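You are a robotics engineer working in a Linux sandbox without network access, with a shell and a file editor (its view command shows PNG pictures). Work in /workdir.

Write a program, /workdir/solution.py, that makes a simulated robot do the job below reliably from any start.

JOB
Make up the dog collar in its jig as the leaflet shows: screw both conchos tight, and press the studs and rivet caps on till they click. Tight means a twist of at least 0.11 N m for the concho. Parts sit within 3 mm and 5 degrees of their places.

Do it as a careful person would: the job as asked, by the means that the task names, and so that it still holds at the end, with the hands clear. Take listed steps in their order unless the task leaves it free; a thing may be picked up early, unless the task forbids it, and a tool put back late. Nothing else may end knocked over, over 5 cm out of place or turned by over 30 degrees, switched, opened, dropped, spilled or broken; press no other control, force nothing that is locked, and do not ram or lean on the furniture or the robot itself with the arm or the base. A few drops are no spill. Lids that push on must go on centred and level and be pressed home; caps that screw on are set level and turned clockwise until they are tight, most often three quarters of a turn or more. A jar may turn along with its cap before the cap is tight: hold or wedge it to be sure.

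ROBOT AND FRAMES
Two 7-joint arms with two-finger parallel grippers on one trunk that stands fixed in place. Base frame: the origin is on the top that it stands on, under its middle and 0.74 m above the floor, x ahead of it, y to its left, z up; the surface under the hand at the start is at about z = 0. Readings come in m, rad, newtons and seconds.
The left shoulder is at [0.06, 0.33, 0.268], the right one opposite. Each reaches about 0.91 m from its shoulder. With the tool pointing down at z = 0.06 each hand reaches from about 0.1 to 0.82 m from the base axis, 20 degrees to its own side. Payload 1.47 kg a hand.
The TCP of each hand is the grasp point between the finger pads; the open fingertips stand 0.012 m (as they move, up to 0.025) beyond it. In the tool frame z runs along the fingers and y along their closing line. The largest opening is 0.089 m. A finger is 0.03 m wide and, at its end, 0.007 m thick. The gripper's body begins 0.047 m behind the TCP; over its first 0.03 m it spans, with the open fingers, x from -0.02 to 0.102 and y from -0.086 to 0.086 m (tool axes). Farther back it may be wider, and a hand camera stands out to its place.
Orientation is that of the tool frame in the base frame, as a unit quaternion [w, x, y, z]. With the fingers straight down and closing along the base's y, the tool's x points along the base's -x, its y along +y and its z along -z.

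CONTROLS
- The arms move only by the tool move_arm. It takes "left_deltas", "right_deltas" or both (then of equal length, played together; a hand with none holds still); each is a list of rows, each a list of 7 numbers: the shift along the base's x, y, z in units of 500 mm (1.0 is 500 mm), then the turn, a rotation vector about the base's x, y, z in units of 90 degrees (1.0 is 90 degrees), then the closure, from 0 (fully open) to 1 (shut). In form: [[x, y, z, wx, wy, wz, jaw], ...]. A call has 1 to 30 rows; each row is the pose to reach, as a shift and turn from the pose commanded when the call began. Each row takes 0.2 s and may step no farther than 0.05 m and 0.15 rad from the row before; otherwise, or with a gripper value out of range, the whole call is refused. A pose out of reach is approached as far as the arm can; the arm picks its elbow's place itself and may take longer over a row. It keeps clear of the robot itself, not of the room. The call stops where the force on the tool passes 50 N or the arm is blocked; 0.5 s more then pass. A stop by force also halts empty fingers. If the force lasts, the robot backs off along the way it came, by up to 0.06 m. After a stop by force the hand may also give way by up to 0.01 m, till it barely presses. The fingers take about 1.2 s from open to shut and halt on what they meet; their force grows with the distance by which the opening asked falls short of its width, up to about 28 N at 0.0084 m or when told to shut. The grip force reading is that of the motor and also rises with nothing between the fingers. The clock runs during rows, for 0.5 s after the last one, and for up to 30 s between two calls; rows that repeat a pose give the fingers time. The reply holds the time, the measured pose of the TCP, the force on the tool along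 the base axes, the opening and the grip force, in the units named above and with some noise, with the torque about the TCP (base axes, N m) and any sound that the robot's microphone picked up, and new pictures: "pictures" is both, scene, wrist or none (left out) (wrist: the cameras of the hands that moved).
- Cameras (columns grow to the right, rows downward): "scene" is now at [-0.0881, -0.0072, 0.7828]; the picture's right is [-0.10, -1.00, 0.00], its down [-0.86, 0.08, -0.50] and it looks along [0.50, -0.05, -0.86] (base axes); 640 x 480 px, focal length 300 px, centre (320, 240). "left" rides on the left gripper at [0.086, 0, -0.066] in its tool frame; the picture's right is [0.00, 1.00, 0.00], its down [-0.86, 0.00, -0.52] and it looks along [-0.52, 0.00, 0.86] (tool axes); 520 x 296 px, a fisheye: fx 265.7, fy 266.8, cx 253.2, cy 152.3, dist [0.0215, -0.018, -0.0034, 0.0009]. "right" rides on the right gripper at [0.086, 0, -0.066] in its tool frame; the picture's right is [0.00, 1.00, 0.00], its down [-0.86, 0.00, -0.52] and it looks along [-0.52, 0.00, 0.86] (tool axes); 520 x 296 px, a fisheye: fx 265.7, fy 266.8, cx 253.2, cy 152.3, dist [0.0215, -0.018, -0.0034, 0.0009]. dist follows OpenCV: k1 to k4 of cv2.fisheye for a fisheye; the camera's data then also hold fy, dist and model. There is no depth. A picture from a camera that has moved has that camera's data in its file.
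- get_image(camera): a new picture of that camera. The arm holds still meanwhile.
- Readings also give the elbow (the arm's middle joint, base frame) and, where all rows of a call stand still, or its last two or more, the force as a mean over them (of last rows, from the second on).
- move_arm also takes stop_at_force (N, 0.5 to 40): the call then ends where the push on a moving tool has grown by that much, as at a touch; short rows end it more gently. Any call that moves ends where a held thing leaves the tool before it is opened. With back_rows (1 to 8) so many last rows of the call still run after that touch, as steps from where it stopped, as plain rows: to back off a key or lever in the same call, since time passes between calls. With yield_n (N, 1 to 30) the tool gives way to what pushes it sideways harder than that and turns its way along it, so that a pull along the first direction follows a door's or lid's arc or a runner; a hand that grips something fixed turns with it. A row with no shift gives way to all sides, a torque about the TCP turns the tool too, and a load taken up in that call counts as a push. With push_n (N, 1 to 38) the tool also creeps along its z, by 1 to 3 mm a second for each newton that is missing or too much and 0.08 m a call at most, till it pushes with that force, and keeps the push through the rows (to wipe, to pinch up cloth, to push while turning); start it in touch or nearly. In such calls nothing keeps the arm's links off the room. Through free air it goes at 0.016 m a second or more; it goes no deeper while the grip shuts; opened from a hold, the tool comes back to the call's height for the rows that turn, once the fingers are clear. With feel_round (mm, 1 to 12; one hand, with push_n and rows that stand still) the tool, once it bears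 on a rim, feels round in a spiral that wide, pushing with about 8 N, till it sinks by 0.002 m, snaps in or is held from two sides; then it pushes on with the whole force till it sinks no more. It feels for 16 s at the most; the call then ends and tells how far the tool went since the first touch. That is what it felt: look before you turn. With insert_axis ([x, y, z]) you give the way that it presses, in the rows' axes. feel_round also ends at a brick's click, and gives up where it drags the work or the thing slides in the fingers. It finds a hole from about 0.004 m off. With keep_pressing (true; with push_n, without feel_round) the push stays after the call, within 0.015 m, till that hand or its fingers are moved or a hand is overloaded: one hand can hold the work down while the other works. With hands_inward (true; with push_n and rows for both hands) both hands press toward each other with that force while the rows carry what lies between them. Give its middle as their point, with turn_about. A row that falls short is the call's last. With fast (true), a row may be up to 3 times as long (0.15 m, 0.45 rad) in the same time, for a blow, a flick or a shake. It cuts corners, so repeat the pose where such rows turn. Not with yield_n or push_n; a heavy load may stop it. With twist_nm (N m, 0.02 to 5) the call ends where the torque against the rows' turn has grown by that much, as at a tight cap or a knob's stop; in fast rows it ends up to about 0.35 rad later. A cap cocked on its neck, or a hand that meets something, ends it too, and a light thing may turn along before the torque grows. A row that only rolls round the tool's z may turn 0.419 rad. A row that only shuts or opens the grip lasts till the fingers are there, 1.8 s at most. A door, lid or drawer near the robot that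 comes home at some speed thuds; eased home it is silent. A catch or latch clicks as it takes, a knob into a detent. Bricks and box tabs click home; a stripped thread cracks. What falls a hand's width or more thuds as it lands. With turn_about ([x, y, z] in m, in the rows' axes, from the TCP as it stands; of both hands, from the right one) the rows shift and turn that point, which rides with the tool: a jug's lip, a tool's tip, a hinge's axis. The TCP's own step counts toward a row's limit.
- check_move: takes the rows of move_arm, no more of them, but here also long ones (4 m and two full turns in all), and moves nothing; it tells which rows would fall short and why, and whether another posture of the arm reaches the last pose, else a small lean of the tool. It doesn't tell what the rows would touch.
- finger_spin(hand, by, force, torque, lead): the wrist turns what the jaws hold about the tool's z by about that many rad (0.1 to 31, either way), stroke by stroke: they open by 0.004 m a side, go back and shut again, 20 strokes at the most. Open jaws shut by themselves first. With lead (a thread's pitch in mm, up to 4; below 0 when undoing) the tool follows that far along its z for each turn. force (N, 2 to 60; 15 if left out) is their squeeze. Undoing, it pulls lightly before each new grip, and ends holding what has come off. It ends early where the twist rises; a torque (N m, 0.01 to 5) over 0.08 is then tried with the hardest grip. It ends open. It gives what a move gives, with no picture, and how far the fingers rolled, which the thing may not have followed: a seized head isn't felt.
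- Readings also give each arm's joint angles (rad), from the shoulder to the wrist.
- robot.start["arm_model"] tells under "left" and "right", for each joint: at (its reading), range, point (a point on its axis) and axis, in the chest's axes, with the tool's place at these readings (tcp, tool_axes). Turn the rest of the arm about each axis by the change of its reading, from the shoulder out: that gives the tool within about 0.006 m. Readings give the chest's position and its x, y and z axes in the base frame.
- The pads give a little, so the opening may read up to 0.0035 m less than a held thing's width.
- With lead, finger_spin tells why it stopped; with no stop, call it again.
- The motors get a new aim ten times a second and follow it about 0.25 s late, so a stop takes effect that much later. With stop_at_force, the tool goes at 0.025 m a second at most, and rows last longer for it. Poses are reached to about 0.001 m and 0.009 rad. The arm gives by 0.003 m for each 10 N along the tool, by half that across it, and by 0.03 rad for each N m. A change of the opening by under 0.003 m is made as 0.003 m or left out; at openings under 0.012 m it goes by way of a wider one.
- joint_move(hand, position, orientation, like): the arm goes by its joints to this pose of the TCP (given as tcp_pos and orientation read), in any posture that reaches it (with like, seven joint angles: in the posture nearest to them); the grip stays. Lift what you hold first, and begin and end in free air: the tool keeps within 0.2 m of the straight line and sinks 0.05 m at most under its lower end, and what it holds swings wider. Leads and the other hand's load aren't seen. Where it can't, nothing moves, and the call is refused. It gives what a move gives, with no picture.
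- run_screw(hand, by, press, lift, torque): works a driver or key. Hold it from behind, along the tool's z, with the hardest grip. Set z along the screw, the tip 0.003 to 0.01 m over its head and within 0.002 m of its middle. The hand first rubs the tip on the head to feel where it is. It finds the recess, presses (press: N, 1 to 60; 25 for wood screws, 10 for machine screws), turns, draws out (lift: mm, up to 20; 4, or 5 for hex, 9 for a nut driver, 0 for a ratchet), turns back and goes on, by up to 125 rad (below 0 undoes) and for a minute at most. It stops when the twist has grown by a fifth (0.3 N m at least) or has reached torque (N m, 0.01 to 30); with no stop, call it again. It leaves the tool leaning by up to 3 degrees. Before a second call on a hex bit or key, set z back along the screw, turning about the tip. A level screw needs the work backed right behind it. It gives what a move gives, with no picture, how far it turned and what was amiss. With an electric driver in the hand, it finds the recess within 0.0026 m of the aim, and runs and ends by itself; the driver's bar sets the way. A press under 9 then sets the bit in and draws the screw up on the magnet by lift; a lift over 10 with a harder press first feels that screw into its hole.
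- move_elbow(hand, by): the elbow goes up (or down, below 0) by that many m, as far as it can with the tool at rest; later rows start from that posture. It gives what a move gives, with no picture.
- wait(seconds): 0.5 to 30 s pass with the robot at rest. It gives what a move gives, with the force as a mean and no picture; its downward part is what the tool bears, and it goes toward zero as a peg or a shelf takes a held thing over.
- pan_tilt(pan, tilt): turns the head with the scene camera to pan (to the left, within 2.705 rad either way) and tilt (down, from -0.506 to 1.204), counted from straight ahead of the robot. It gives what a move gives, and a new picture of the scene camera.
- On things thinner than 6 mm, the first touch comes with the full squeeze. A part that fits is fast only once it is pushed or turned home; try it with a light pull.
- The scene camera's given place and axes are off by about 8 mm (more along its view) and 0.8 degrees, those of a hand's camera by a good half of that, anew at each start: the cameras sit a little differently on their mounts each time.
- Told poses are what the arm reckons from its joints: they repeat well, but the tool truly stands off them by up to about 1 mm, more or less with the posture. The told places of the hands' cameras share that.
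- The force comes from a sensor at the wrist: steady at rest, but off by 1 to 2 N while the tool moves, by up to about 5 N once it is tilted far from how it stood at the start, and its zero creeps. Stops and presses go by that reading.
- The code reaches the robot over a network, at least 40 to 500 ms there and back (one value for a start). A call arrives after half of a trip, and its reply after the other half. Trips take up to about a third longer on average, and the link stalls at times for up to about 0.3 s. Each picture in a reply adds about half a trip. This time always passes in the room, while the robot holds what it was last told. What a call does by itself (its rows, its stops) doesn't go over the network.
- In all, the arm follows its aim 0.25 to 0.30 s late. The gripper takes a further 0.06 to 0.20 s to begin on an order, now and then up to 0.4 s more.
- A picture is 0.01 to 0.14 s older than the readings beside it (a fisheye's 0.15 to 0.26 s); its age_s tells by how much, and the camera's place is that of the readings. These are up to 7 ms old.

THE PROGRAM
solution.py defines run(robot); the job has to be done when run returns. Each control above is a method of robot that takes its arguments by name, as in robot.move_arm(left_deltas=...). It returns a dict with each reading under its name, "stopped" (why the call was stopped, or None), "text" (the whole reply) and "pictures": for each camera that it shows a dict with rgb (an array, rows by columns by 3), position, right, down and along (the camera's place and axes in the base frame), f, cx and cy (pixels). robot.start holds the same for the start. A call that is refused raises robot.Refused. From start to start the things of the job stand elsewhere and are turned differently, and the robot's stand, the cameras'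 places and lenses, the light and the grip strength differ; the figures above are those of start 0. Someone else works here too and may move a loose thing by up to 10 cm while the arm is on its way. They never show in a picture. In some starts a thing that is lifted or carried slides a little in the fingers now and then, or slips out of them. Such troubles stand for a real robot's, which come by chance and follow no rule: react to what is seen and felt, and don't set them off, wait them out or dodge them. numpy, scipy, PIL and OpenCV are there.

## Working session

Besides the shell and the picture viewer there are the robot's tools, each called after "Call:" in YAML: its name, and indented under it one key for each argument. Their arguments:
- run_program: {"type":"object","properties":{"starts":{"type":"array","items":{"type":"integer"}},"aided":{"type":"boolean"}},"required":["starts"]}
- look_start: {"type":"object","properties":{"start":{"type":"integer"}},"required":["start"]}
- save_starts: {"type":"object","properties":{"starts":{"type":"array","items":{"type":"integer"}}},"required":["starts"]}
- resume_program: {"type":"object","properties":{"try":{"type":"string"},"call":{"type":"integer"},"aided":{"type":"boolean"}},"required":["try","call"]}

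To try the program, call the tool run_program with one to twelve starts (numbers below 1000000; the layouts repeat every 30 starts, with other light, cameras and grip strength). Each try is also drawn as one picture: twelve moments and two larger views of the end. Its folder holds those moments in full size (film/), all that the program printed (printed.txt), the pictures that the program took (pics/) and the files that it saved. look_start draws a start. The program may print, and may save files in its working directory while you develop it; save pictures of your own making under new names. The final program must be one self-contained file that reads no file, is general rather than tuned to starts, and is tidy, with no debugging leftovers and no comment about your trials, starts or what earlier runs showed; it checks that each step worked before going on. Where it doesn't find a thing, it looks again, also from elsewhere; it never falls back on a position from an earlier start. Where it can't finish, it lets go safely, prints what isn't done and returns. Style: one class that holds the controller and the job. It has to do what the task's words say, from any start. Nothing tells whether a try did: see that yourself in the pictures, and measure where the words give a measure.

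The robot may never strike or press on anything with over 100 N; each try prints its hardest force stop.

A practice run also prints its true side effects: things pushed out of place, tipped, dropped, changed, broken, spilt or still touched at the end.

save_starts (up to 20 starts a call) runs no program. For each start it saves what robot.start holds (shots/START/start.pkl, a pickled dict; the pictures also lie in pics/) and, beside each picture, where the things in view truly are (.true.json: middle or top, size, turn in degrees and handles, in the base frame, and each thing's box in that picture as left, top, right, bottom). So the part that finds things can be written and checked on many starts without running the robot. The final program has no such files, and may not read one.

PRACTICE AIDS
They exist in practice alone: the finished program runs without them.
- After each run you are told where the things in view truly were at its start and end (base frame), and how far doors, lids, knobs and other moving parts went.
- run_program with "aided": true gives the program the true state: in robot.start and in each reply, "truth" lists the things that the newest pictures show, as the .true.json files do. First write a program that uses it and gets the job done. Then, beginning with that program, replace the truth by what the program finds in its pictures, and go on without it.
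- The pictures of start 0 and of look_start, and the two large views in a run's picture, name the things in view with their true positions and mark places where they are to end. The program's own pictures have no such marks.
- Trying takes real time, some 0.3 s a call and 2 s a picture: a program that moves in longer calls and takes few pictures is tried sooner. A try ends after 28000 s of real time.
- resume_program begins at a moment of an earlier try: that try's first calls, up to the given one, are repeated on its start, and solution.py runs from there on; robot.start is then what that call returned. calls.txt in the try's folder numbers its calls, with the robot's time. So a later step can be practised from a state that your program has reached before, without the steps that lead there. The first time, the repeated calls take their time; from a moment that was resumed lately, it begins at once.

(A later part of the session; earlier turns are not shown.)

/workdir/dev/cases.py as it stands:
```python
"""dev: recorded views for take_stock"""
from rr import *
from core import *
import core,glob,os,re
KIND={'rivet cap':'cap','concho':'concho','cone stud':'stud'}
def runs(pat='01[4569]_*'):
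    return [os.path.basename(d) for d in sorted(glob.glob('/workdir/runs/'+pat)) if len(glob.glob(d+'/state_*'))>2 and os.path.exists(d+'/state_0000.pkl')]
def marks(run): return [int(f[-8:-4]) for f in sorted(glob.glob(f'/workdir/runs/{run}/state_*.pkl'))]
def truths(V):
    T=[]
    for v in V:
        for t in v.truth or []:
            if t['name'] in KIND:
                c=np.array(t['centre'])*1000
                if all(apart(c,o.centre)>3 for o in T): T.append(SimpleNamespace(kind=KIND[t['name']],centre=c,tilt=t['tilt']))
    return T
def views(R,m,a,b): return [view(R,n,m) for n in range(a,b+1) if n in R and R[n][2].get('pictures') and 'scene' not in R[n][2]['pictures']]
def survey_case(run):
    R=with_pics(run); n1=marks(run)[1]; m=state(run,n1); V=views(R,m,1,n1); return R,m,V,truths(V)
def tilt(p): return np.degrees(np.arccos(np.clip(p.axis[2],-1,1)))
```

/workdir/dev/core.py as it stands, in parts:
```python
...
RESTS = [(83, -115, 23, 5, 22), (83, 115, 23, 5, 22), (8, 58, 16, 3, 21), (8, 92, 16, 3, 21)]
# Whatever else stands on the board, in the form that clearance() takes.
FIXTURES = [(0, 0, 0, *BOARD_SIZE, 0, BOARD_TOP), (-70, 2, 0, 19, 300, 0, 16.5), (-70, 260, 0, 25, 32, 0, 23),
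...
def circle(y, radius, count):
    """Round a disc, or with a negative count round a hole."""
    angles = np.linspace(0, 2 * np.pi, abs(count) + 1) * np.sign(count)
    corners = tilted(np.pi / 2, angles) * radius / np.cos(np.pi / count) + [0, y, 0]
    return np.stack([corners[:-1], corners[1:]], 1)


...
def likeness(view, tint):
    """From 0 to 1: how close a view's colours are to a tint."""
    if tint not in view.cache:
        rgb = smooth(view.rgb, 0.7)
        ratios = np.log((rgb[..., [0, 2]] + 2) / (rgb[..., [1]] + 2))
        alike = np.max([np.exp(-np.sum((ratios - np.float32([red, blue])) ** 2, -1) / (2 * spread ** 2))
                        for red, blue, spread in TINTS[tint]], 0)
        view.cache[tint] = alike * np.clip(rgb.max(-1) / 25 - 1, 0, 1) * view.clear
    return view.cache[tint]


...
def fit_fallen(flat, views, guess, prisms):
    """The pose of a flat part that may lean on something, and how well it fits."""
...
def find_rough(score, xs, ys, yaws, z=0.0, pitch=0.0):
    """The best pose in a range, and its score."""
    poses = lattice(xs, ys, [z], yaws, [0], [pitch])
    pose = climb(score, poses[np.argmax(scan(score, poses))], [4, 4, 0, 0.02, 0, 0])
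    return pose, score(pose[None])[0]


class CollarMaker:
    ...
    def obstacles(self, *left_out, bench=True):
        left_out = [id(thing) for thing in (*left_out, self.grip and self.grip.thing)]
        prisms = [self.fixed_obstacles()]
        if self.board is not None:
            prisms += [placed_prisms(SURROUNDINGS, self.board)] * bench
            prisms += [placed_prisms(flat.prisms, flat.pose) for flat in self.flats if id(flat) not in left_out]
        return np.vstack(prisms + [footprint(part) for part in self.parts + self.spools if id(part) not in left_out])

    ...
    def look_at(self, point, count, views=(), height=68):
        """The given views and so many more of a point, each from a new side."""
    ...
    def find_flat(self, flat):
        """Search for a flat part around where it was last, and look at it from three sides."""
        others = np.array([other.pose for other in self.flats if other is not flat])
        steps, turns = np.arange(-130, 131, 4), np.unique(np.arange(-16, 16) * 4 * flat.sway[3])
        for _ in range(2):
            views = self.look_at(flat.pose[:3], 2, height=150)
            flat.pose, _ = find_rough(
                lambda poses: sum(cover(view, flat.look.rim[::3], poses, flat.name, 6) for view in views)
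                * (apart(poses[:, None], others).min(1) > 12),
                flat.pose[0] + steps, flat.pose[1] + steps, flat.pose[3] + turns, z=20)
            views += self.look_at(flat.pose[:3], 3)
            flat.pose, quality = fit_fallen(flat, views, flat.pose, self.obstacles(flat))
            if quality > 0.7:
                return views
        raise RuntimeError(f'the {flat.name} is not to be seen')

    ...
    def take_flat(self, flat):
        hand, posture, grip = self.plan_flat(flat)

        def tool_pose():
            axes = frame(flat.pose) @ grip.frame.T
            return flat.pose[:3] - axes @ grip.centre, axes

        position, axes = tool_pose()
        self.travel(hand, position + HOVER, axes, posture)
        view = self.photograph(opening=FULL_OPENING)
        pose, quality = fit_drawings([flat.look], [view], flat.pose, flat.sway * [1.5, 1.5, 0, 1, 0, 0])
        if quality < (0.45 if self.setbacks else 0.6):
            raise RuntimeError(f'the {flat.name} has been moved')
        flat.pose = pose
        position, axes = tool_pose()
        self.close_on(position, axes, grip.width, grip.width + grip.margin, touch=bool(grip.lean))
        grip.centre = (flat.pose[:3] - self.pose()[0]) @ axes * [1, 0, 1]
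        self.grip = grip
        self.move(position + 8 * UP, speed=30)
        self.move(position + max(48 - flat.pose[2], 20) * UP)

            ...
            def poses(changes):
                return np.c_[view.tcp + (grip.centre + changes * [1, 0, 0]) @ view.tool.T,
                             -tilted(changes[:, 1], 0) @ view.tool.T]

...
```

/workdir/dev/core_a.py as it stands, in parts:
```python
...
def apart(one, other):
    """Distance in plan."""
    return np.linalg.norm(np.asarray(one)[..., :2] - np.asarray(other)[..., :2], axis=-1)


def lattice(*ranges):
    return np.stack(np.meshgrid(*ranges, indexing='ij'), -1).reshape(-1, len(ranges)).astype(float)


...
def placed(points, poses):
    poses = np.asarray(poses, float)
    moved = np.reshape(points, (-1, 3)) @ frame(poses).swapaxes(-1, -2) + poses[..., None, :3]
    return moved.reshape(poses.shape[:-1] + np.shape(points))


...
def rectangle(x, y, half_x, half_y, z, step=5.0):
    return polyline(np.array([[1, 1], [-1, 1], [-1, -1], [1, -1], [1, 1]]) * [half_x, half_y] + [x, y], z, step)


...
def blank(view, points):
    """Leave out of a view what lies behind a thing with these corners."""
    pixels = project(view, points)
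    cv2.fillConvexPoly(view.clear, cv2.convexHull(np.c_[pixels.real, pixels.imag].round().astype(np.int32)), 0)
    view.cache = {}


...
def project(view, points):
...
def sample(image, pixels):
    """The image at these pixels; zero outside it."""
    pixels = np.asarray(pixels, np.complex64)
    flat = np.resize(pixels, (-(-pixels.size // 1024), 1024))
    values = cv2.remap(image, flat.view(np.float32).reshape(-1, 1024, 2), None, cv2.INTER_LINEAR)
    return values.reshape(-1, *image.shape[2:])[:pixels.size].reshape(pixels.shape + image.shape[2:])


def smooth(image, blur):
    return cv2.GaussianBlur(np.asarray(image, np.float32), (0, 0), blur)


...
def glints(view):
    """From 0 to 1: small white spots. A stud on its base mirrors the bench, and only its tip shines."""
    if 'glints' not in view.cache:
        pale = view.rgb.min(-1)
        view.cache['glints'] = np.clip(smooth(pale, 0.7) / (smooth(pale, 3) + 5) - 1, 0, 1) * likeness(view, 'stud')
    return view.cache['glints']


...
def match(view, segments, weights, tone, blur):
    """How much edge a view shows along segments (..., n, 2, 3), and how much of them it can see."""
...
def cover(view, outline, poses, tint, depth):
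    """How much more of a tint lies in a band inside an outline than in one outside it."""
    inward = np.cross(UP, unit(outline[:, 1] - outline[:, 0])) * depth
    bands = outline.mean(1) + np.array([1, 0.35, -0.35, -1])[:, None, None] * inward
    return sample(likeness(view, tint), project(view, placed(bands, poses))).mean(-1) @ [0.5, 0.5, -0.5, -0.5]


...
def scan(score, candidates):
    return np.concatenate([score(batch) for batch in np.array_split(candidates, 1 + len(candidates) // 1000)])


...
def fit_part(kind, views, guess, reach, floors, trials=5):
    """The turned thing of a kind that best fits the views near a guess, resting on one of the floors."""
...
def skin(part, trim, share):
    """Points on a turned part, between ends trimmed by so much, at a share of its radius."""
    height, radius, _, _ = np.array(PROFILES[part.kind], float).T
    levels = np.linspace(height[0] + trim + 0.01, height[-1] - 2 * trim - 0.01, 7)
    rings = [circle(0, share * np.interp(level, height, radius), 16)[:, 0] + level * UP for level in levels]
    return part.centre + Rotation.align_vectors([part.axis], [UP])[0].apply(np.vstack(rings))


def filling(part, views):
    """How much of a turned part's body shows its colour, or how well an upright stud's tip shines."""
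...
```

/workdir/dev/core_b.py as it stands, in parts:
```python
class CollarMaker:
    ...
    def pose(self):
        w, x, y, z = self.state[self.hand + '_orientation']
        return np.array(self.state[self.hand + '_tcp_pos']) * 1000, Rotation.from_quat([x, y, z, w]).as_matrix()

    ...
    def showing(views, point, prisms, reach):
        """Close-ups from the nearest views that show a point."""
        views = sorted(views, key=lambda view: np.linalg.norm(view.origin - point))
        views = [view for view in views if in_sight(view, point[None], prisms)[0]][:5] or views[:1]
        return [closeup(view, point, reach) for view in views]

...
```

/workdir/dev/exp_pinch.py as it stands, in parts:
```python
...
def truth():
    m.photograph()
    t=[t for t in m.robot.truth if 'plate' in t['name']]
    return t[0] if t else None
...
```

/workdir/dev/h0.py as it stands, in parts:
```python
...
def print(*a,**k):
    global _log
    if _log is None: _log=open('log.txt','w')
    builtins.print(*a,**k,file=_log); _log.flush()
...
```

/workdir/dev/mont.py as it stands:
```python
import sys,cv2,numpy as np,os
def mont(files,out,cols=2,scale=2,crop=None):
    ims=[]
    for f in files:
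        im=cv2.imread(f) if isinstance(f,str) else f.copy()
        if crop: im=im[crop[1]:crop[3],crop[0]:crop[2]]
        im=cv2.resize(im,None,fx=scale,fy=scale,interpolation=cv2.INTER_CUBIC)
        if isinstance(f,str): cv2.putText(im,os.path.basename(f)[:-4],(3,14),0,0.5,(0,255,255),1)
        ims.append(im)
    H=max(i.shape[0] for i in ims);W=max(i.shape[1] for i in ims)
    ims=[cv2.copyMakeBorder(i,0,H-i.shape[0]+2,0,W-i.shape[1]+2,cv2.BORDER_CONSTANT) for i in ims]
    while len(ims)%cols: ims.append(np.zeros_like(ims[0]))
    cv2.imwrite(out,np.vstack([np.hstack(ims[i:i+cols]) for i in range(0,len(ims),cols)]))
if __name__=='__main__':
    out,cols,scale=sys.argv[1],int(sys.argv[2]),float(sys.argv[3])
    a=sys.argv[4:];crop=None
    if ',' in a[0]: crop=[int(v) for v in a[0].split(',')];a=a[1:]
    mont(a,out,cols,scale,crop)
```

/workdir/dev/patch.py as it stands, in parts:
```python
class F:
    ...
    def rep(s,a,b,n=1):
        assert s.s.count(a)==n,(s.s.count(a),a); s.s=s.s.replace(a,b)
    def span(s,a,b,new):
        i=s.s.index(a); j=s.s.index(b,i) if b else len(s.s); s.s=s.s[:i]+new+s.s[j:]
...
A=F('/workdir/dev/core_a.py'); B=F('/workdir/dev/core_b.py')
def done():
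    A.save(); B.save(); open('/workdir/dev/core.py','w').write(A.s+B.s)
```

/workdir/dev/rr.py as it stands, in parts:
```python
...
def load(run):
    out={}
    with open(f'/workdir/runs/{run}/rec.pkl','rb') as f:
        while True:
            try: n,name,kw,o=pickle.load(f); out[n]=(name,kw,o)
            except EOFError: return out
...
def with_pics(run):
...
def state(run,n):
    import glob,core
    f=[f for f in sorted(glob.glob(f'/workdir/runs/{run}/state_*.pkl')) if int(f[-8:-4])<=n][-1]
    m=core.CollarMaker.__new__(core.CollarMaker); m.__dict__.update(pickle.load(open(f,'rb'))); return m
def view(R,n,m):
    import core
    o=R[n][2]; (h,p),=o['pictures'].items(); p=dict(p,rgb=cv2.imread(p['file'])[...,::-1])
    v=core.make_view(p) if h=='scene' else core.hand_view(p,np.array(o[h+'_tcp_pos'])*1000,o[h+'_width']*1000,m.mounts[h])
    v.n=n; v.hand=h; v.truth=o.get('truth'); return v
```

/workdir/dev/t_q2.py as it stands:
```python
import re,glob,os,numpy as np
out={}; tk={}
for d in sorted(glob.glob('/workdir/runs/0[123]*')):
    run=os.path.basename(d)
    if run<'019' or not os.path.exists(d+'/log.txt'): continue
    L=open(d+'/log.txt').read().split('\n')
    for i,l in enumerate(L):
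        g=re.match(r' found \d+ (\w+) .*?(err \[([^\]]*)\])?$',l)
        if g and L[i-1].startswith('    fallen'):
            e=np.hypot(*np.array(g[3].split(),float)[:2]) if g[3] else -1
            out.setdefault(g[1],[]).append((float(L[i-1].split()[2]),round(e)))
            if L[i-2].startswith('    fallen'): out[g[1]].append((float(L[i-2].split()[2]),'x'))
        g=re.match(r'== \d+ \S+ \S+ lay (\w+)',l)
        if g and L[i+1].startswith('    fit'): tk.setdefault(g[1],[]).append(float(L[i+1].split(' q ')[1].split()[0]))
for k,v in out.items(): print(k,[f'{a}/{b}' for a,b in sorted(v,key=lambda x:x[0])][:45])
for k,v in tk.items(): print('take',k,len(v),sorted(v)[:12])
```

```bash
cd /workdir; cat > dev/t_tmp.py <<'E'
from cases import *
from mont import mont
R=with_pics('036_start239'); m=state('036_start239',335); V=views(R,m,321,334)
ims=[np.uint8(255*(np.ascontiguousarray(v.rgb[...,::-1])/255)**0.6) for v in V[:4]]
mont(ims,'/workdir/dev/out.png',2,1.3); print([(v.n,v.tcp) for v in V])
E
dev/py t_tmp.py
```

```text
[(321, array([289.9, 206.8,  88. ])), (323, array([350.3, 201.4,  87.6])), (325, array([284.2, 267.9,  87.8])), (329, array([259.7, 203.4,  95.5]))]
```

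View /workdir/dev/out.png

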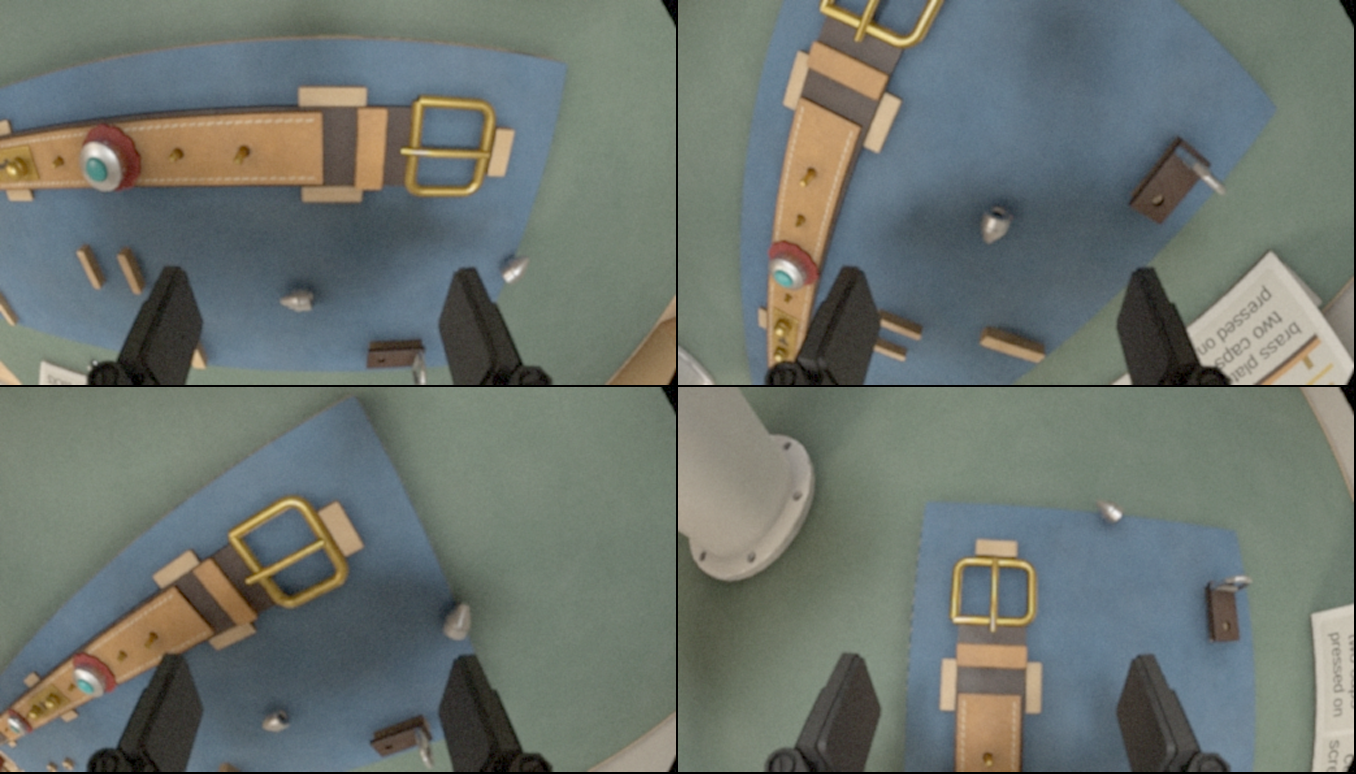

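```bash
cd /workdir; cat > dev/t_flat.py <<'E'
"""dev: how well the tab stands out on its rack in the survey's views"""
from cases import *
def like(view,off):
    rgb=smooth(view.rgb,0.7); r=np.log((rgb[...,[0,2]]+off)/(rgb[...,[1]]+off))
    return np.exp(-np.sum((r-np.float32([0.27,-0.16]))**2,-1)/(2*0.14**2))*view.clear
def dark(view):
    g=smooth(view.rgb[...,1:].mean(-1),0.7); return np.clip(np.log((smooth(g,14)+4)/(g+4))*2,0,1)*view.clear
def one(name,m,f,seen,truth):
    others=np.array([o.pose for o in m.flats if o is not f])
    steps,turns=np.arange(-130,131,4),np.unique(np.arange(-8,8)*8*f.sway[3])
    for v in seen: blank(v,placed(rectangle(-70,252,27,40,17,99)[:,0],m.board))
    P=lattice(truth[0]+steps,truth[1]+steps,[20],truth[3]+turns,[0],[0]); near=apart(P,truth)<10; far=apart(P,truth)>25
    out=[]; S={}
    for k in ('old','off','dark','edge'):
        for v in seen:
            v.cache={}
            if k=='off': v.cache['tab']=like(v,10)
            if k=='dark': v.cache['tab']=dark(v)
        if k=='edge': s=scan(lambda p:sum(match(v,placed(f.look.rim[::2],p),2/len(f.look.rim),'dark',2.5)[0] for v in seen),P)/2
        else: s=scan(lambda p:sum(cover(v,f.look.rim[::3],p,f.name,6) for v in seen),P)/2
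        S[k]=s
    S['off+edge']=S['off']+S['edge']; S['old+edge']=S['old']+S['edge']; S['old+dark']=S['old']+S['dark']
    r={k:(s[near].max(),s[far].max(),(P[far][s[far].argmax()][:2]-m.board[:2]).round()) for k,s in S.items()}
    print(name,' | '.join(f'{a:.2f} {b:.2f}' for a,b,c in r.values()),r['old+dark'][2],flush=True); return [a/b for a,b,c in r.values()]
out=[]
R=with_pics('036_start239'); m=state('036_start239',313); f=m.flats[-1] if m.flats[-1].name=='tab' else [f for f in m.flats if f.name=='tab'][0]
out.append(one('239x',m,f,views(R,m,316,320)[:2],f.pose))
for run in sum((runs(p) for p in sys.argv[1:]),[]):
    R,m,V,T=survey_case(run); f=[f for f in m.flats if f.name=='tab'][0]
    seen=[v for v in sorted(V,key=lambda v:np.linalg.norm(v.origin-f.pose[:3])) if sample(v.clear,project(v,placed(f.look.rim[:,0],f.pose))).min()>0.9][:2]
    out.append(one(run[4:],m,f,seen,f.pose))
print(np.percentile(out,[0,10,50],axis=0).round(2).tolist())
E
dev/py t_flat.py '03[046]_*' 2>&1 | cut -c1-130
```

```text
239x 0.23 0.16 | 0.55 0.22 | 0.45 0.43 | 0.78 0.67 | 1.25 0.65 | 0.95 0.63 | 0.67 0.40 [ 78. 132.]
start183 0.38 0.16 | 0.73 0.28 | 0.81 0.34 | 1.04 0.48 | 1.76 0.75 | 1.41 0.63 | 1.19 0.49 [ 82. 236.]
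start187 0.50 0.20 | 0.76 0.31 | 0.77 0.50 | 1.06 0.62 | 1.82 0.70 | 1.56 0.59 | 1.27 0.54 [ 82. 236.]
start189 0.59 0.20 | 0.68 0.24 | 0.71 0.32 | 1.05 0.52 | 1.62 0.65 | 1.54 0.61 | 1.29 0.50 [ 82. 236.]
start193 0.32 0.24 | 0.56 0.22 | 0.69 0.44 | 0.83 0.71 | 1.34 0.76 | 1.05 0.72 | 0.86 0.46 [ 82. 200.]
start200 0.69 0.20 | 0.75 0.25 | 0.71 0.30 | 0.98 0.48 | 1.73 0.65 | 1.67 0.63 | 1.40 0.50 [ 86. 236.]
start201 0.46 0.17 | 0.78 0.27 | 0.79 0.34 | 1.03 0.53 | 1.81 0.73 | 1.49 0.63 | 1.25 0.50 [ 83. 236.]
start202 0.36 0.15 | 0.63 0.26 | 0.68 0.38 | 0.96 0.57 | 1.54 0.75 | 1.27 0.64 | 1.03 0.49 [ 79. 236.]
start204 0.42 0.21 | 0.73 0.32 | 0.79 0.31 | 1.06 0.46 | 1.78 0.62 | 1.48 0.49 | 1.21 0.42 [ 86. 236.]
start205 0.44 0.14 | 0.65 0.23 | 0.68 0.31 | 0.94 0.58 | 1.59 0.61 | 1.38 0.55 | 1.12 0.43 [ 79. 236.]
start206 0.44 0.18 | 0.60 0.26 | 0.70 0.40 | 0.92 0.57 | 1.50 0.70 | 1.31 0.62 | 1.10 0.52 [ 79. 236.]
start220 0.59 0.23 | 0.75 0.27 | 0.74 0.27 | 0.99 0.47 | 1.74 0.62 | 1.58 0.58 | 1.33 0.48 [ 82. 236.]
start221 0.32 0.21 | 0.49 0.22 | 0.65 0.44 | 0.76 0.68 | 1.22 0.73 | 0.99 0.71 | 0.89 0.47 [ 83. 292.]
start222 0.40 0.24 | 0.68 0.26 | 0.76 0.34 | 0.97 0.53 | 1.61 0.62 | 1.33 0.54 | 1.15 0.45 [ 86. 236.]
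start223 0.50 0.19 | 0.70 0.29 | 0.73 0.47 | 0.96 0.60 | 1.66 0.65 | 1.46 0.61 | 1.23 0.49 [ 79. 236.]
start224 0.35 0.16 | 0.72 0.27 | 0.81 0.31 | 1.00 0.45 | 1.72 0.68 | 1.35 0.57 | 1.16 0.45 [ 82. 236.]
start225 0.35 0.23 | 0.47 0.25 | 0.64 0.45 | 0.77 0.75 | 1.20 0.78 | 1.07 0.76 | 0.93 0.48 [ 82. 200.]
start226 0.53 0.22 | 0.74 0.29 | 0.81 0.35 | 1.05 0.57 | 1.79 0.73 | 1.59 0.66 | 1.34 0.57 [ 79. 236.]
start227 0.16 0.22 | 0.45 0.24 | 0.67 0.48 | 0.77 0.69 | 1.21 0.71 | 0.85 0.69 | 0.73 0.49 [ 79. 200.]
start228 0.26 0.21 | 0.54 0.23 | 0.68 0.46 | 0.81 0.73 | 1.34 0.79 | 0.96 0.72 | 0.86 0.46 [ 78. 200.]
start229 0.62 0.21 | 0.76 0.26 | 0.79 0.32 | 0.96 0.52 | 1.72 0.57 | 1.58 0.53 | 1.41 0.51 [ 86. 236.]
start243 0.38 0.15 | 0.69 0.25 | 0.79 0.30 | 1.02 0.48 | 1.71 0.61 | 1.40 0.51 | 1.17 0.45 [ 82. 236.]
start230 0.50 0.19 | 0.69 0.26 | 0.69 0.32 | 0.92 0.49 | 1.55 0.67 | 1.37 0.59 | 1.19 0.48 [ 86. 236.]
start231 0.45 0.17 | 0.67 0.23 | 0.72 0.35 | 0.93 0.55 | 1.60 0.60 | 1.38 0.55 | 1.17 0.48 [ 83. 288.]
start232 0.52 0.19 | 0.74 0.29 | 0.78 0.39 | 1.03 0.56 | 1.77 0.61 | 1.55 0.57 | 1.30 0.45 [ 83. 236.]
start233 0.43 0.15 | 0.66 0.25 | 0.72 0.40 | 0.94 0.64 | 1.60 0.67 | 1.37 0.66 | 1.15 0.47 [ 79. 236.]
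start234 0.46 0.18 | 0.76 0.27 | 0.80 0.32 | 1.04 0.49 | 1.78 0.72 | 1.49 0.63 | 1.26 0.49 [ 82. 236.]
start235 0.33 0.16 | 0.75 0.32 | 0.83 0.36 | 1.08 0.55 | 1.73 0.79 | 1.37 0.63 | 1.13 0.52 [ 82. 236.]
start236 0.46 0.19 | 0.66 0.28 | 0.65 0.42 | 0.85 0.58 | 1.51 0.68 | 1.31 0.59 | 1.10 0.50 [ 78. 236.]
start237 0.48 0.22 | 0.72 0.27 | 0.82 0.31 | 1.01 0.53 | 1.73 0.63 | 1.50 0.54 | 1.30 0.46 [ 83. 288.]
start238 0.61 0.21 | 0.75 0.26 | 0.76 0.29 | 1.04 0.52 | 1.78 0.62 | 1.65 0.56 | 1.38 0.50 [ 83. 288.]
start239 0.44 0.16 | 0.67 0.26 | 0.77 0.39 | 0.99 0.56 | 1.66 0.56 | 1.43 0.55 | 1.20 0.43 [ 83. 288.]
start256 0.35 0.25 | 0.46 0.23 | 0.58 0.46 | 0.74 0.69 | 1.09 0.73 | 0.97 0.71 | 0.81 0.47 [ 87. 200.]
[[0.73, 1.83, 1.04, 1.02, 1.49, 1.23, 1.49], [1.39, 2.2, 1.43, 1.11, 1.7, 1.4, 1.87], [2.47, 2.56, 2.15, 1.82, 2.48, 2.38, 2.49]]
```

```bash
cd /workdir; dev/py t_q2.py | cut -c1-420; grep -n "" runs/036_start232/log.txt | tail -42 | cut -c1-230
```

```text
strap ['0.67/x', '0.71/23', '0.82/38', '0.96/37', '0.96/38', '1.2/1', '1.23/1', '1.24/1', '1.26/0', '1.26/1', '1.26/1', '1.28/0', '1.28/1', '1.29/1', '1.3/1', '1.3/1', '1.3/1', '1.3/1', '1.31/1', '1.31/1', '1.32/1', '1.33/0', '1.35/0', '1.35/1', '1.35/0', '1.36/0', '1.36/0', '1.37/0', '1.38/1', '1.38/0', '1.38/1', '1.39/1', '1.39/0', '1.4/0', '1.41/0', '1.43/0', '1.43/1', '1.43/1', '1.44/0', '1.45/1', '1.45/0', '1.46
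plate ['0.47/x', '0.51/x', '0.63/x', '0.81/1', '0.82/1', '0.82/-1', '0.83/0', '0.85/1', '0.87/0', '0.87/0', '0.87/0', '0.87/0', '0.87/1', '0.88/0', '0.88/0', '0.88/1', '0.89/1', '0.89/0', '0.89/1', '0.89/0', '0.89/0', '0.9/0', '0.9/1', '0.9/1', '0.9/1', '0.9/0', '0.9/0', '0.91/0', '0.91/0', '0.91/0', '0.91/1', '0.91/0', '0.91/1', '0.92/1', '0.92/1', '0.92/1', '0.92/1', '0.92/0', '0.93/1', '0.93/1', '0.93/0', '0.93/1'
rosette ['1.04/1', '1.1/0', '1.11/0', '1.12/1', '1.14/1', '1.14/0', '1.15/1', '1.15/1', '1.15/1', '1.15/1', '1.15/0', '1.16/0', '1.16/0', '1.16/1', '1.16/1', '1.17/1', '1.17/1', '1.18/1', '1.18/1', '1.18/1', '1.19/0', '1.19/0', '1.2/1', '1.2/1', '1.2/0', '1.21/1', '1.21/0', '1.23/1', '1.24/1', '1.24/0', '1.26/0', '1.29/0', '1.31/1', '1.31/0']
tab ['0.46/x', '0.52/x', '0.7/41', '0.74/-1', '0.78/-1', '0.81/-1', '0.82/-1', '0.84/-1', '0.84/-1', '0.85/131', '0.86/-1', '0.87/-1', '0.88/-1', '0.89/4', '0.91/0', '0.93/-1', '0.98/-1', '1.03/0', '1.06/0', '1.16/4', '1.22/4', '1.22/-1', '1.23/1', '1.25/0', '1.26/1', '1.29/0', '1.31/5', '1.32/6', '1.35/5', '1.38/5', '1.38/0']
take strap 68 [1.28, 1.29, 1.29, 1.29, 1.3, 1.3, 1.32, 1.36, 1.37, 1.37, 1.37, 1.38]
take plate 68 [0.66, 0.71, 0.72, 0.73, 0.75, 0.76, 0.76, 0.77, 0.77, 0.78, 0.78, 0.79]
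take rosette 120 [1.19, 1.19, 1.19, 1.2, 1.2, 1.2, 1.2, 1.2, 1.21, 1.21, 1.21, 1.21]
take tab 63 [0.57, 0.63, 0.64, 0.65, 0.68, 0.7, 0.72, 0.72, 0.73, 0.74, 0.74, 0.76]
241: let go 736 at [370.5 -48.7  36.9] lean 68 <stud [375.1 -65.6  20. ] tilt 17 az -75 q 0.50 d 0.36> F [0.4, 0.0, -0.1]
242:== 738 t=1697 cpu=228 fasten stud on post 9
243: examined 745 <stud [373.8 -62.6  21.1] tilt 1 az -34 q 0.45 d 0.17> 
244: closed 755 left aim [374.5 -63.1  38.5] at [374.4 -63.2  38.5] x [0.9, 0.44, 0.0] width 14.0 for 13.6
245: holds [ 0.2  0.  17.4] [0.0, 0.0, -1.0] direct True margin 9.0
246:    fit bright 1 q 1.24 moved [-0.1  0.6  0.4] [0.2 0.  0. ]
247: register 758 [ 279.9 -104.6    0. ] [0.1 0.  0. ] change [-0.1  0.6  0. ] [0.2 0.  0. ]
248: gauged 761 0.1
249: felt 763 True calls 2 aim [ 210.2 -226.8   47. ] at [ 210.3 -226.9   47.2] entered<50.3 grip [-0.1  0.  17.5]
250: let go 764 at [ 210.3 -226.9   47.2] lean 0 <stud [ 210.3 -226.9   33.3] tilt 0 az 45 q 0.45 d 0.17> F [0.9, -1.6, -0.4]
251: pressed 773 True covered True  [ 0.2 -1.3  4.1] [ 0.9 -1.7  7.4] [ 1.  -1.2 12.8] [ 1.1 -2.2 16.6]
252:== 773 t=1769 cpu=232 make_room stud on post 10
253:== 773 t=1769 cpu=232 fasten stud on post 10
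254: examined 786 <stud [ 289.5 -494.2    6.9] tilt 89 az 157 q 0.20 d 0.25> 
255: closed 792 right aim [ 295.8 -479.3   28.6] at [ 296.3 -478.9   29.1] x [-0.38, -0.91, 0.17] width 18.0 for 18.1
256: holds [12.5  0.  24.7] [0.0, 1.0, -0.01] direct False margin 9.0
257:   . 794 joint_move [ 296.7 -477.    78.3] [0.0, -0.9, 0.7] heard: thud | stopped (right hand): the held thing left the tool; the commanded pose is now the measured one
258: let go 795 at [ 296.7 -477.    78.3] lean 10 <stud [ 290.3 -492.3    8. ] tilt 89 az 158 q 0.20 d 0.25> F [0.0, -0.5, 0.2]
259:!! SETBACK 795 fasten set_down travel swing command the part slipped out of the fingers
260:== 796 t=1831 cpu=246 fasten stud on post 10
261: examined 806 <stud [ 297.3 -516.     6.8] tilt 90 az 44 q 0.20 d 0.07> 
262:!! SETBACK 806 fasten fetch take_part take_part plan_part choose no hand can get there
263:== 807 t=1862 cpu=257 fasten stud on post 10
264: examined 817 <stud [ 297.3 -516.1    6.8] tilt 90 az 43 q 0.19 d 0.00> 
265:!! SETBACK 817 fasten fetch take_part take_part plan_part choose no hand can get there
266:== 818 t=1894 cpu=268 fasten stud on post 10
267:!! SETBACK 830 fasten fetch examine examine the stud is not where it was expected
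268:== 830 t=1925 cpu=274 fasten stud on post 10
269:!! SETBACK 888 fasten fetch examine examine look_at choose no hand can get there
270:== 888 t=2060 cpu=324 fasten stud on post 10
271:!! SETBACK 888 fasten fetch examine examine look_at choose no hand can get there
272:== 888 t=2060 cpu=324 fasten stud on post 10
273:!! SETBACK 888 fasten fetch examine examine look_at choose no hand can get there
274:== 888 t=2060 cpu=324 fasten stud on post 10
275:!! SETBACK 904 fasten fetch examine examine the stud is not where it was expected
276:== 904 t=2136 cpu=334 fasten stud on post 10
277:!! SETBACK 904 fasten fetch examine examine look_at choose no hand can get there
278:== 904 t=2136 cpu=334 fasten stud on post 10
279:!! SETBACK 904 fasten fetch examine examine look_at choose no hand can get there
280:== 904 t=2136 cpu=334 fasten stud on post 10
281:!! DEV ABORT
282:END 904 2135.7 334.105390707
```

```bash
cd /workdir; cat > dev/p_tmp.py <<'E'
from patch import *
A.rep('''    """From 0 to 1: how close a view's colours are to a tint."""
    if tint not in view.cache:
        rgb = smooth(view.rgb, 0.7)
        ratios = np.log((rgb[..., [0, 2]] + 2) / (rgb[..., [1]] + 2))
''','''    """From 0 to 1: how close a view's colours are to a tint. Only the tab may be nearly black."""
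    if tint not in view.cache:
        rgb = smooth(view.rgb, 0.7)
        damping, lit = (10, 1) if tint == 'tab' else (2, np.clip(rgb.max(-1) / 25 - 1, 0, 1))
        ratios = np.log((rgb[..., [0, 2]] + damping) / (rgb[..., [1]] + damping))
''')
A.rep("alike * np.clip(rgb.max(-1) / 25 - 1, 0, 1) * view.clear","alike * lit * view.clear")
A.rep('''# Whatever else stands on the board''','''# The dark end of the collar that the strap leaves bare, in the same form; it looks much like the tab.
BARE_END = (-70, 238, 20, 26, 17)
# Whatever else stands on the board''')
B.span('''        others = np.array([other.pose for other in self.flats if other is not flat])''','''        raise RuntimeError(f'the {flat.name} is not to be seen')''','''        def look(point, count, **options):
            views = self.look_at(point, count, **options)
            for view in views * (flat.name == 'tab'):
                blank(view, placed(rectangle(*BARE_END)[:, 0], self.board))
            return views

        pose, others = flat.pose, np.array([other.pose for other in self.flats if other is not flat])
        steps, turns = np.arange(-130, 131, 4), np.unique(np.arange(-16, 16) * 4 * flat.sway[3])
        for _ in range(2):
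            views = look(pose[:3], 2, height=150)
            pose, _ = find_rough(
                lambda poses: sum(cover(view, flat.look.rim[::3], poses, flat.name, 6) for view in views)
                * (apart(poses[:, None], others).min(1) > 12),
                pose[0] + steps, pose[1] + steps, pose[3] + turns, z=20)
            views += look(pose[:3], 3)
            pose, quality = fit_fallen(flat, views, pose, self.obstacles(flat))
            if quality > 0.7:
                flat.pose = pose
                return views
''')
B.rep("if quality < (0.45 if self.setbacks else 0.6):","if quality < (0.45 if self.setbacks else 0.55):")
done()
E
cat dev/patch.py; dev/py p_tmp.py; grep -n "def find_flat" -A26 dev/core.py
cat > dev/t_tmp.py <<'E'
from cases import *
from mont import mont
R=with_pics('036_start232'); m=state('036_start232',807); V=views(R,m,774,786)[:3]+views(R,m,797,806)[:3]+views(R,m,819,830)[:3]
P=np.array([297,-516,7.])
ims=[]
for v in V:
    im=np.uint8(255*(np.ascontiguousarray(v.rgb[...,::-1])/255)**0.7); px=project(v,P); cv2.circle(im,(int(px.real),int(px.imag)),22,(0,255,255),1); ims.append(im)
mont(ims,'/workdir/dev/out.png',3,1); print([(v.n,v.tcp) for v in V]); print([(p.kind,p.centre,round(p.quality,2)) for p in m.parts+m.spools])
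E
dev/py t_tmp.py
```

```text
class F:
    def __init__(s,p): s.p=p; s.s=open(p).read()
    def rep(s,a,b,n=1):
        assert s.s.count(a)==n,(s.s.count(a),a); s.s=s.s.replace(a,b)
    def span(s,a,b,new):
        i=s.s.index(a); j=s.s.index(b,i) if b else len(s.s); s.s=s.s[:i]+new+s.s[j:]
    def save(s): open(s.p,'w').write(s.s)
A=F('/workdir/dev/core_a.py'); B=F('/workdir/dev/core_b.py')
def done():
    A.save(); B.save(); open('/workdir/dev/core.py','w').write(A.s+B.s)
1193:    def find_flat(self, flat):
1194-        """Search for a flat part around where it was last, and look at it from three sides."""
1195-        def look(point, count, **options):
1196-            views = self.look_at(point, count, **options)
1197-            for view in views * (flat.name == 'tab'):
1198-                blank(view, placed(rectangle(*BARE_END)[:, 0], self.board))
1199-            return views
1200-
1201-        pose, others = flat.pose, np.array([other.pose for other in self.flats if other is not flat])
1202-        steps, turns = np.arange(-130, 131, 4), np.unique(np.arange(-16, 16) * 4 * flat.sway[3])
1203-        for _ in range(2):
1204-            views = look(pose[:3], 2, height=150)
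1205-            pose, _ = find_rough(
1206-                lambda poses: sum(cover(view, flat.look.rim[::3], poses, flat.name, 6) for view in views)
1207-                * (apart(poses[:, None], others).min(1) > 12),
1208-                pose[0] + steps, pose[1] + steps, pose[3] + turns, z=20)
1209-            views += look(pose[:3], 3)
1210-            pose, quality = fit_fallen(flat, views, pose, self.obstacles(flat))
1211-            if quality > 0.7:
1212-                flat.pose = pose
1213-                return views
1214-        raise RuntimeError(f'the {flat.name} is not to be seen')
1215-
1216-    # Holding
1217-
1218-    def close_on(self, position, axes, width, opening, touch=False):
1219-        """Come down round a thing, if need be till the fingertips touch its support, and shut the fingers on it."""
[(778, array([ 284.1, -555.2,   80.5])), (780, array([ 339.8, -459.4,   80.3])), (782, array([ 315.6, -549.4,   80.3])), (798, array([ 315.9, -547. ,   79.8])), (800, array([ 325.1, -491.7,   80.1])), (802, array([ 345.5, -466.1,   80.2])), (820, array([ 297.5, -550.9,   80.2])), (822, array([ 279.7, -545.9,   80.2])), (824, array([ 332.5, -515.8,   80.1]))]
[('stud', array([ 297.3, -516. ,    6.8]), np.float64(0.2)), ('spool', array([ 180.4, -530.1,   22. ]), np.float64(1.4)), ('spool', array([ 250.4, -530. ,   22.1]), np.float64(1.08)), ('spool', array([ 320.3, -530.1,   22.2]), np.float64(0.91))]
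```

View /workdir/dev/out.png

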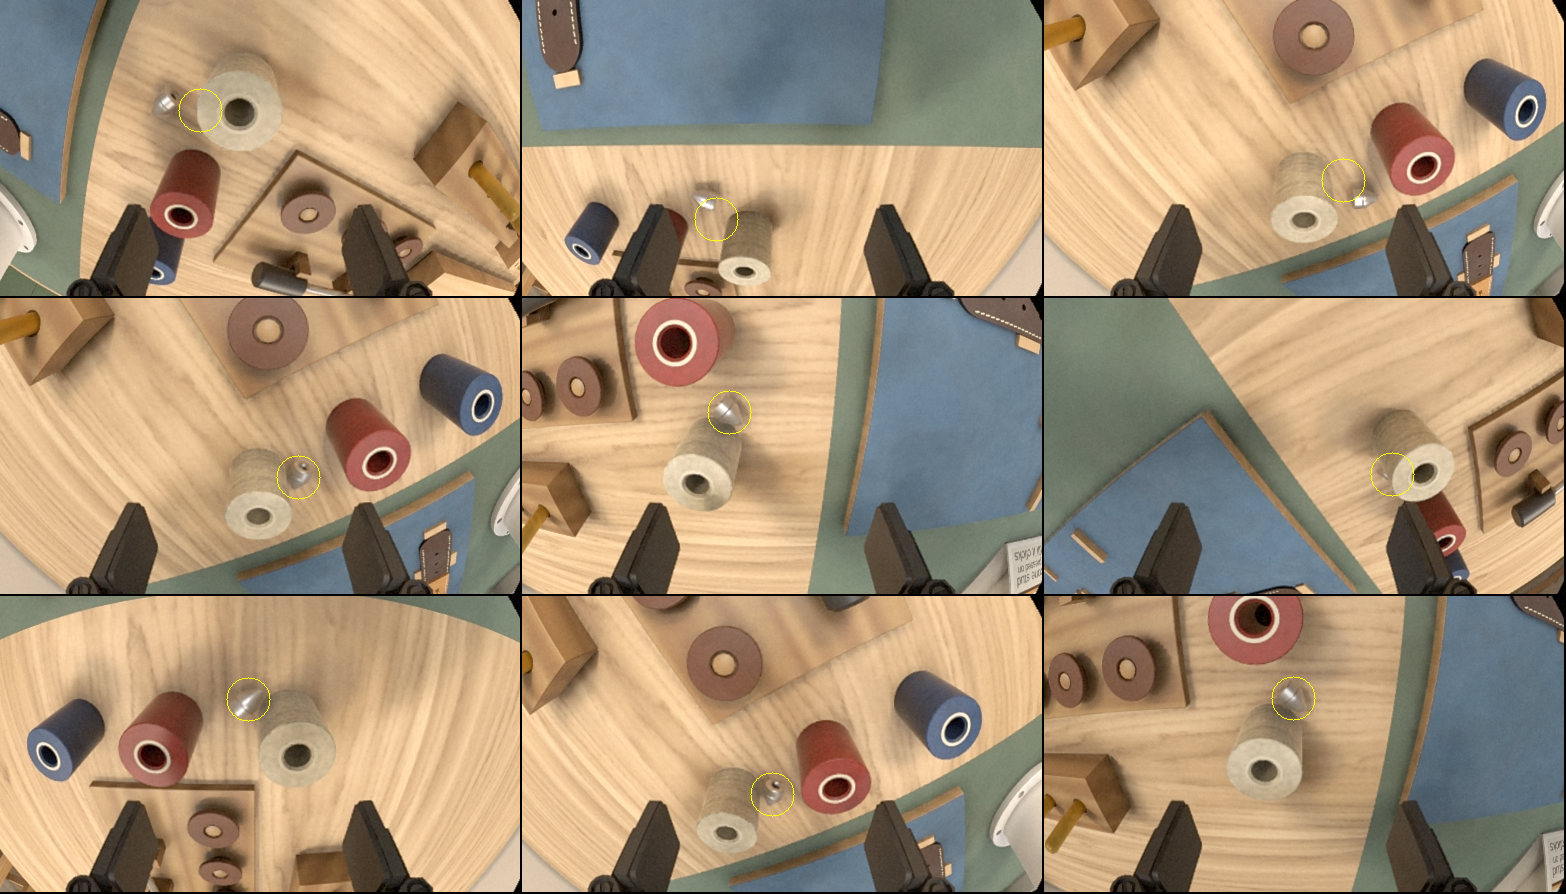

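```bash
cd /workdir; cat > dev/t_tmp.py <<'E'
from cases import *
from mont import mont
R=with_pics('036_start232'); m=state('036_start232',807); ims=[]
for (a,b),P in (((774,786),[289.5,-494.2,7]),((797,806),[297,-516,7.]),((808,817),[297,-516,7.]),((819,824),[297,-516,7.])):
    V=views(R,m,a,b); P=np.array(P); S=m.showing(V,P,m.obstacles(*m.parts,bench=False),36)
    p=fit_part('stud',S,P,4,np.zeros(1)); body=skin(p,1,0.8)
    print(len(V),len(S),p.centre,f'q {p.quality:.2f} fill {filling(p,S):.2f} edge {p.quality/filling(p,S):.2f} score {p.score:.1f} doubt {p.doubt:.2f}',[round(float(sample(glints(v),project(v,body)).max()),2) for v in S])
    for v in S[:3]:
        c=sample(np.float32(v.rgb),project(v,body)); r=np.log((c[:,[0,2]]+2)/(c[:,[1]]+2)); print('   ',np.percentile(r,[25,50,75],axis=0).round(2).tolist(),np.log((np.median(v.rgb,(0,1))[[0,2]]+2)/(np.median(v.rgb,(0,1))[1]+2)).round(2).tolist())
        ims.append(cv2.resize(np.ascontiguousarray(v.rgb[...,::-1]),(130,130)))
mont(ims,'/workdir/dev/out.png',6,1.8)
for n in (888,904):
    k=state('036_start232',n); print(n,[(p.kind,p.centre.round().tolist(),round(float(p.quality),2),round(float(p.score),1),round(float(p.doubt),2)) for p in k.parts],k.troubles)
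k=state('036_start232',60); print([(p.kind,p.centre.round().tolist(),round(float(p.quality),2)) for p in k.parts])
L=pickle.load(open('layouts.pkl','rb')); print([(t['name'],t['centre']) for t in L[22] if 'stud' in t['name']])
E
dev/py t_tmp.py
```

```text
5 5 [ 289.7 -494.2    6.8] q 0.20 fill 0.42 edge 0.48 score 16.5 doubt 0.18 [0.36, 0.28, 0.4, 0.38, 0.46]
    [[0.08, -0.29], [0.13, -0.16], [0.24, -0.09]] [0.26, -0.37]
    [[0.13, -0.28], [0.19, -0.23], [0.24, -0.16]] [0.24, -0.37]
    [[0.1, -0.3], [0.18, -0.2], [0.25, -0.11]] [0.29, -0.36]
5 4 [ 297.3 -516.     6.8] q 0.20 fill 0.35 edge 0.56 score 22.1 doubt 0.08 [0.35, 0.38, 0.26, 0.62]
    [[0.13, -0.28], [0.19, -0.23], [0.22, -0.15]] [0.26, -0.37]
    [[0.13, -0.28], [0.17, -0.22], [0.22, -0.16]] [0.26, -0.37]
    [[0.13, -0.29], [0.17, -0.23], [0.2, -0.16]] [0.25, -0.39]
5 5 [ 297.3 -516.1    6.8] q 0.19 fill 0.33 edge 0.56 score 23.6 doubt 0.00 [0.42, 0.37, 0.44, 0.4, 0.57]
    [[0.14, -0.28], [0.17, -0.22], [0.22, -0.17]] [0.25, -0.37]
    [[0.15, -0.28], [0.18, -0.23], [0.21, -0.19]] [0.26, -0.38]
    [[0.1, -0.27], [0.17, -0.21], [0.22, -0.11]] [0.25, -0.36]
3 3 [ 297.4 -516.1    6.8] q 0.15 fill 0.31 edge 0.49 score 18.1 doubt 0.00 [0.41, 0.41, 0.35]
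    [[0.13, -0.27], [0.18, -0.23], [0.21, -0.15]] [0.26, -0.37]
    [[0.14, -0.28], [0.19, -0.23], [0.22, -0.16]] [0.26, -0.37]
    [[0.15, -0.32], [0.18, -0.26], [0.23, -0.18]] [0.27, -0.38]
888 [('stud', [297.0, -517.0, 7.0], 0.16, 9.7, 0.18), ('stud', [126.0, -336.0, 7.0], 0.12, -1.1, 0.0), ('stud', [127.0, -321.0, 7.0], 0.11, -2.2, 0.0), ('stud', [128.0, 322.0, 7.0], 0.11, -2.7, 0.0), ('stud', [127.0, 339.0, 7.0], 0.13, -1.3, 0.0), ('stud', [102.0, -276.0, 7.0], 0.11, -5.8, 0.0)] [array([ 368.2, -452.3,    7. ]), array([ 368.2, -451.7,    7.2]), array([ 366.4, -551. ,    7.1]), array([ 366.7, -551.1,    7.2]), array([ 366.6, -551.2,    7.2]), array([ 290.3, -492.3,    8. ]), array([ 297.3, -516. ,    6.8]), array([ 297.3, -516.1,    6.8]), array([ 126.2, -336.4,    6.8]), array([ 126.5, -321.2,    6.8]), array([ 101.8, -276.1,    6.9])]
904 [('stud', [126.0, -336.0, 7.0], 0.12, -1.1, 0.0), ('stud', [127.0, -321.0, 7.0], 0.11, -2.2, 0.0), ('stud', [128.0, 322.0, 7.0], 0.11, -2.7, 0.0), ('stud', [127.0, 339.0, 7.0], 0.13, -1.3, 0.0), ('stud', [102.0, -276.0, 7.0], 0.11, -5.8, 0.0)] [array([ 368.2, -452.3,    7. ]), array([ 368.2, -451.7,    7.2]), array([ 366.4, -551. ,    7.1]), array([ 366.7, -551.1,    7.2]), array([ 366.6, -551.2,    7.2]), array([ 290.3, -492.3,    8. ]), array([ 297.3, -516. ,    6.8]), array([ 297.3, -516.1,    6.8]), array([ 126.2, -336.4,    6.8]), array([ 126.5, -321.2,    6.8]), array([ 101.8, -276.1,    6.9]), array([ 297. , -516.7,    6.8]), array([ 126.2, -336.4,    6.8]), array([ 126.5, -321.2,    6.8])]
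[('stud', [353.0, 208.0, 19.0], 0.39), ('stud', [290.0, -410.0, 19.0], 0.52), ('stud', [389.0, -370.0, 19.0], 0.46), ('stud', [435.0, 115.0, 7.0], 0.26), ('stud', [410.0, -8.0, 7.0], 0.29), ('cap', [323.0, 16.0, 18.0], 0.59), ('cap', [416.0, -79.0, 6.0], 0.63), ('concho', [411.0, -233.0, 7.0], 0.71), ('concho', [368.0, -452.0, 7.0], 0.6), ('stud', [293.0, -495.0, 7.0], 0.2)]
[('cone stud', [0.352, 0.208, 0.019]), ('cone stud', [0.434, 0.115, 0.007]), ('cone stud', [0.409, -0.008, 0.007]), ('cone stud', [0.29, -0.41, 0.019]), ('cone stud', [0.29, -0.494, 0.007]), ('cone stud', [0.389, -0.369, 0.019])]
```

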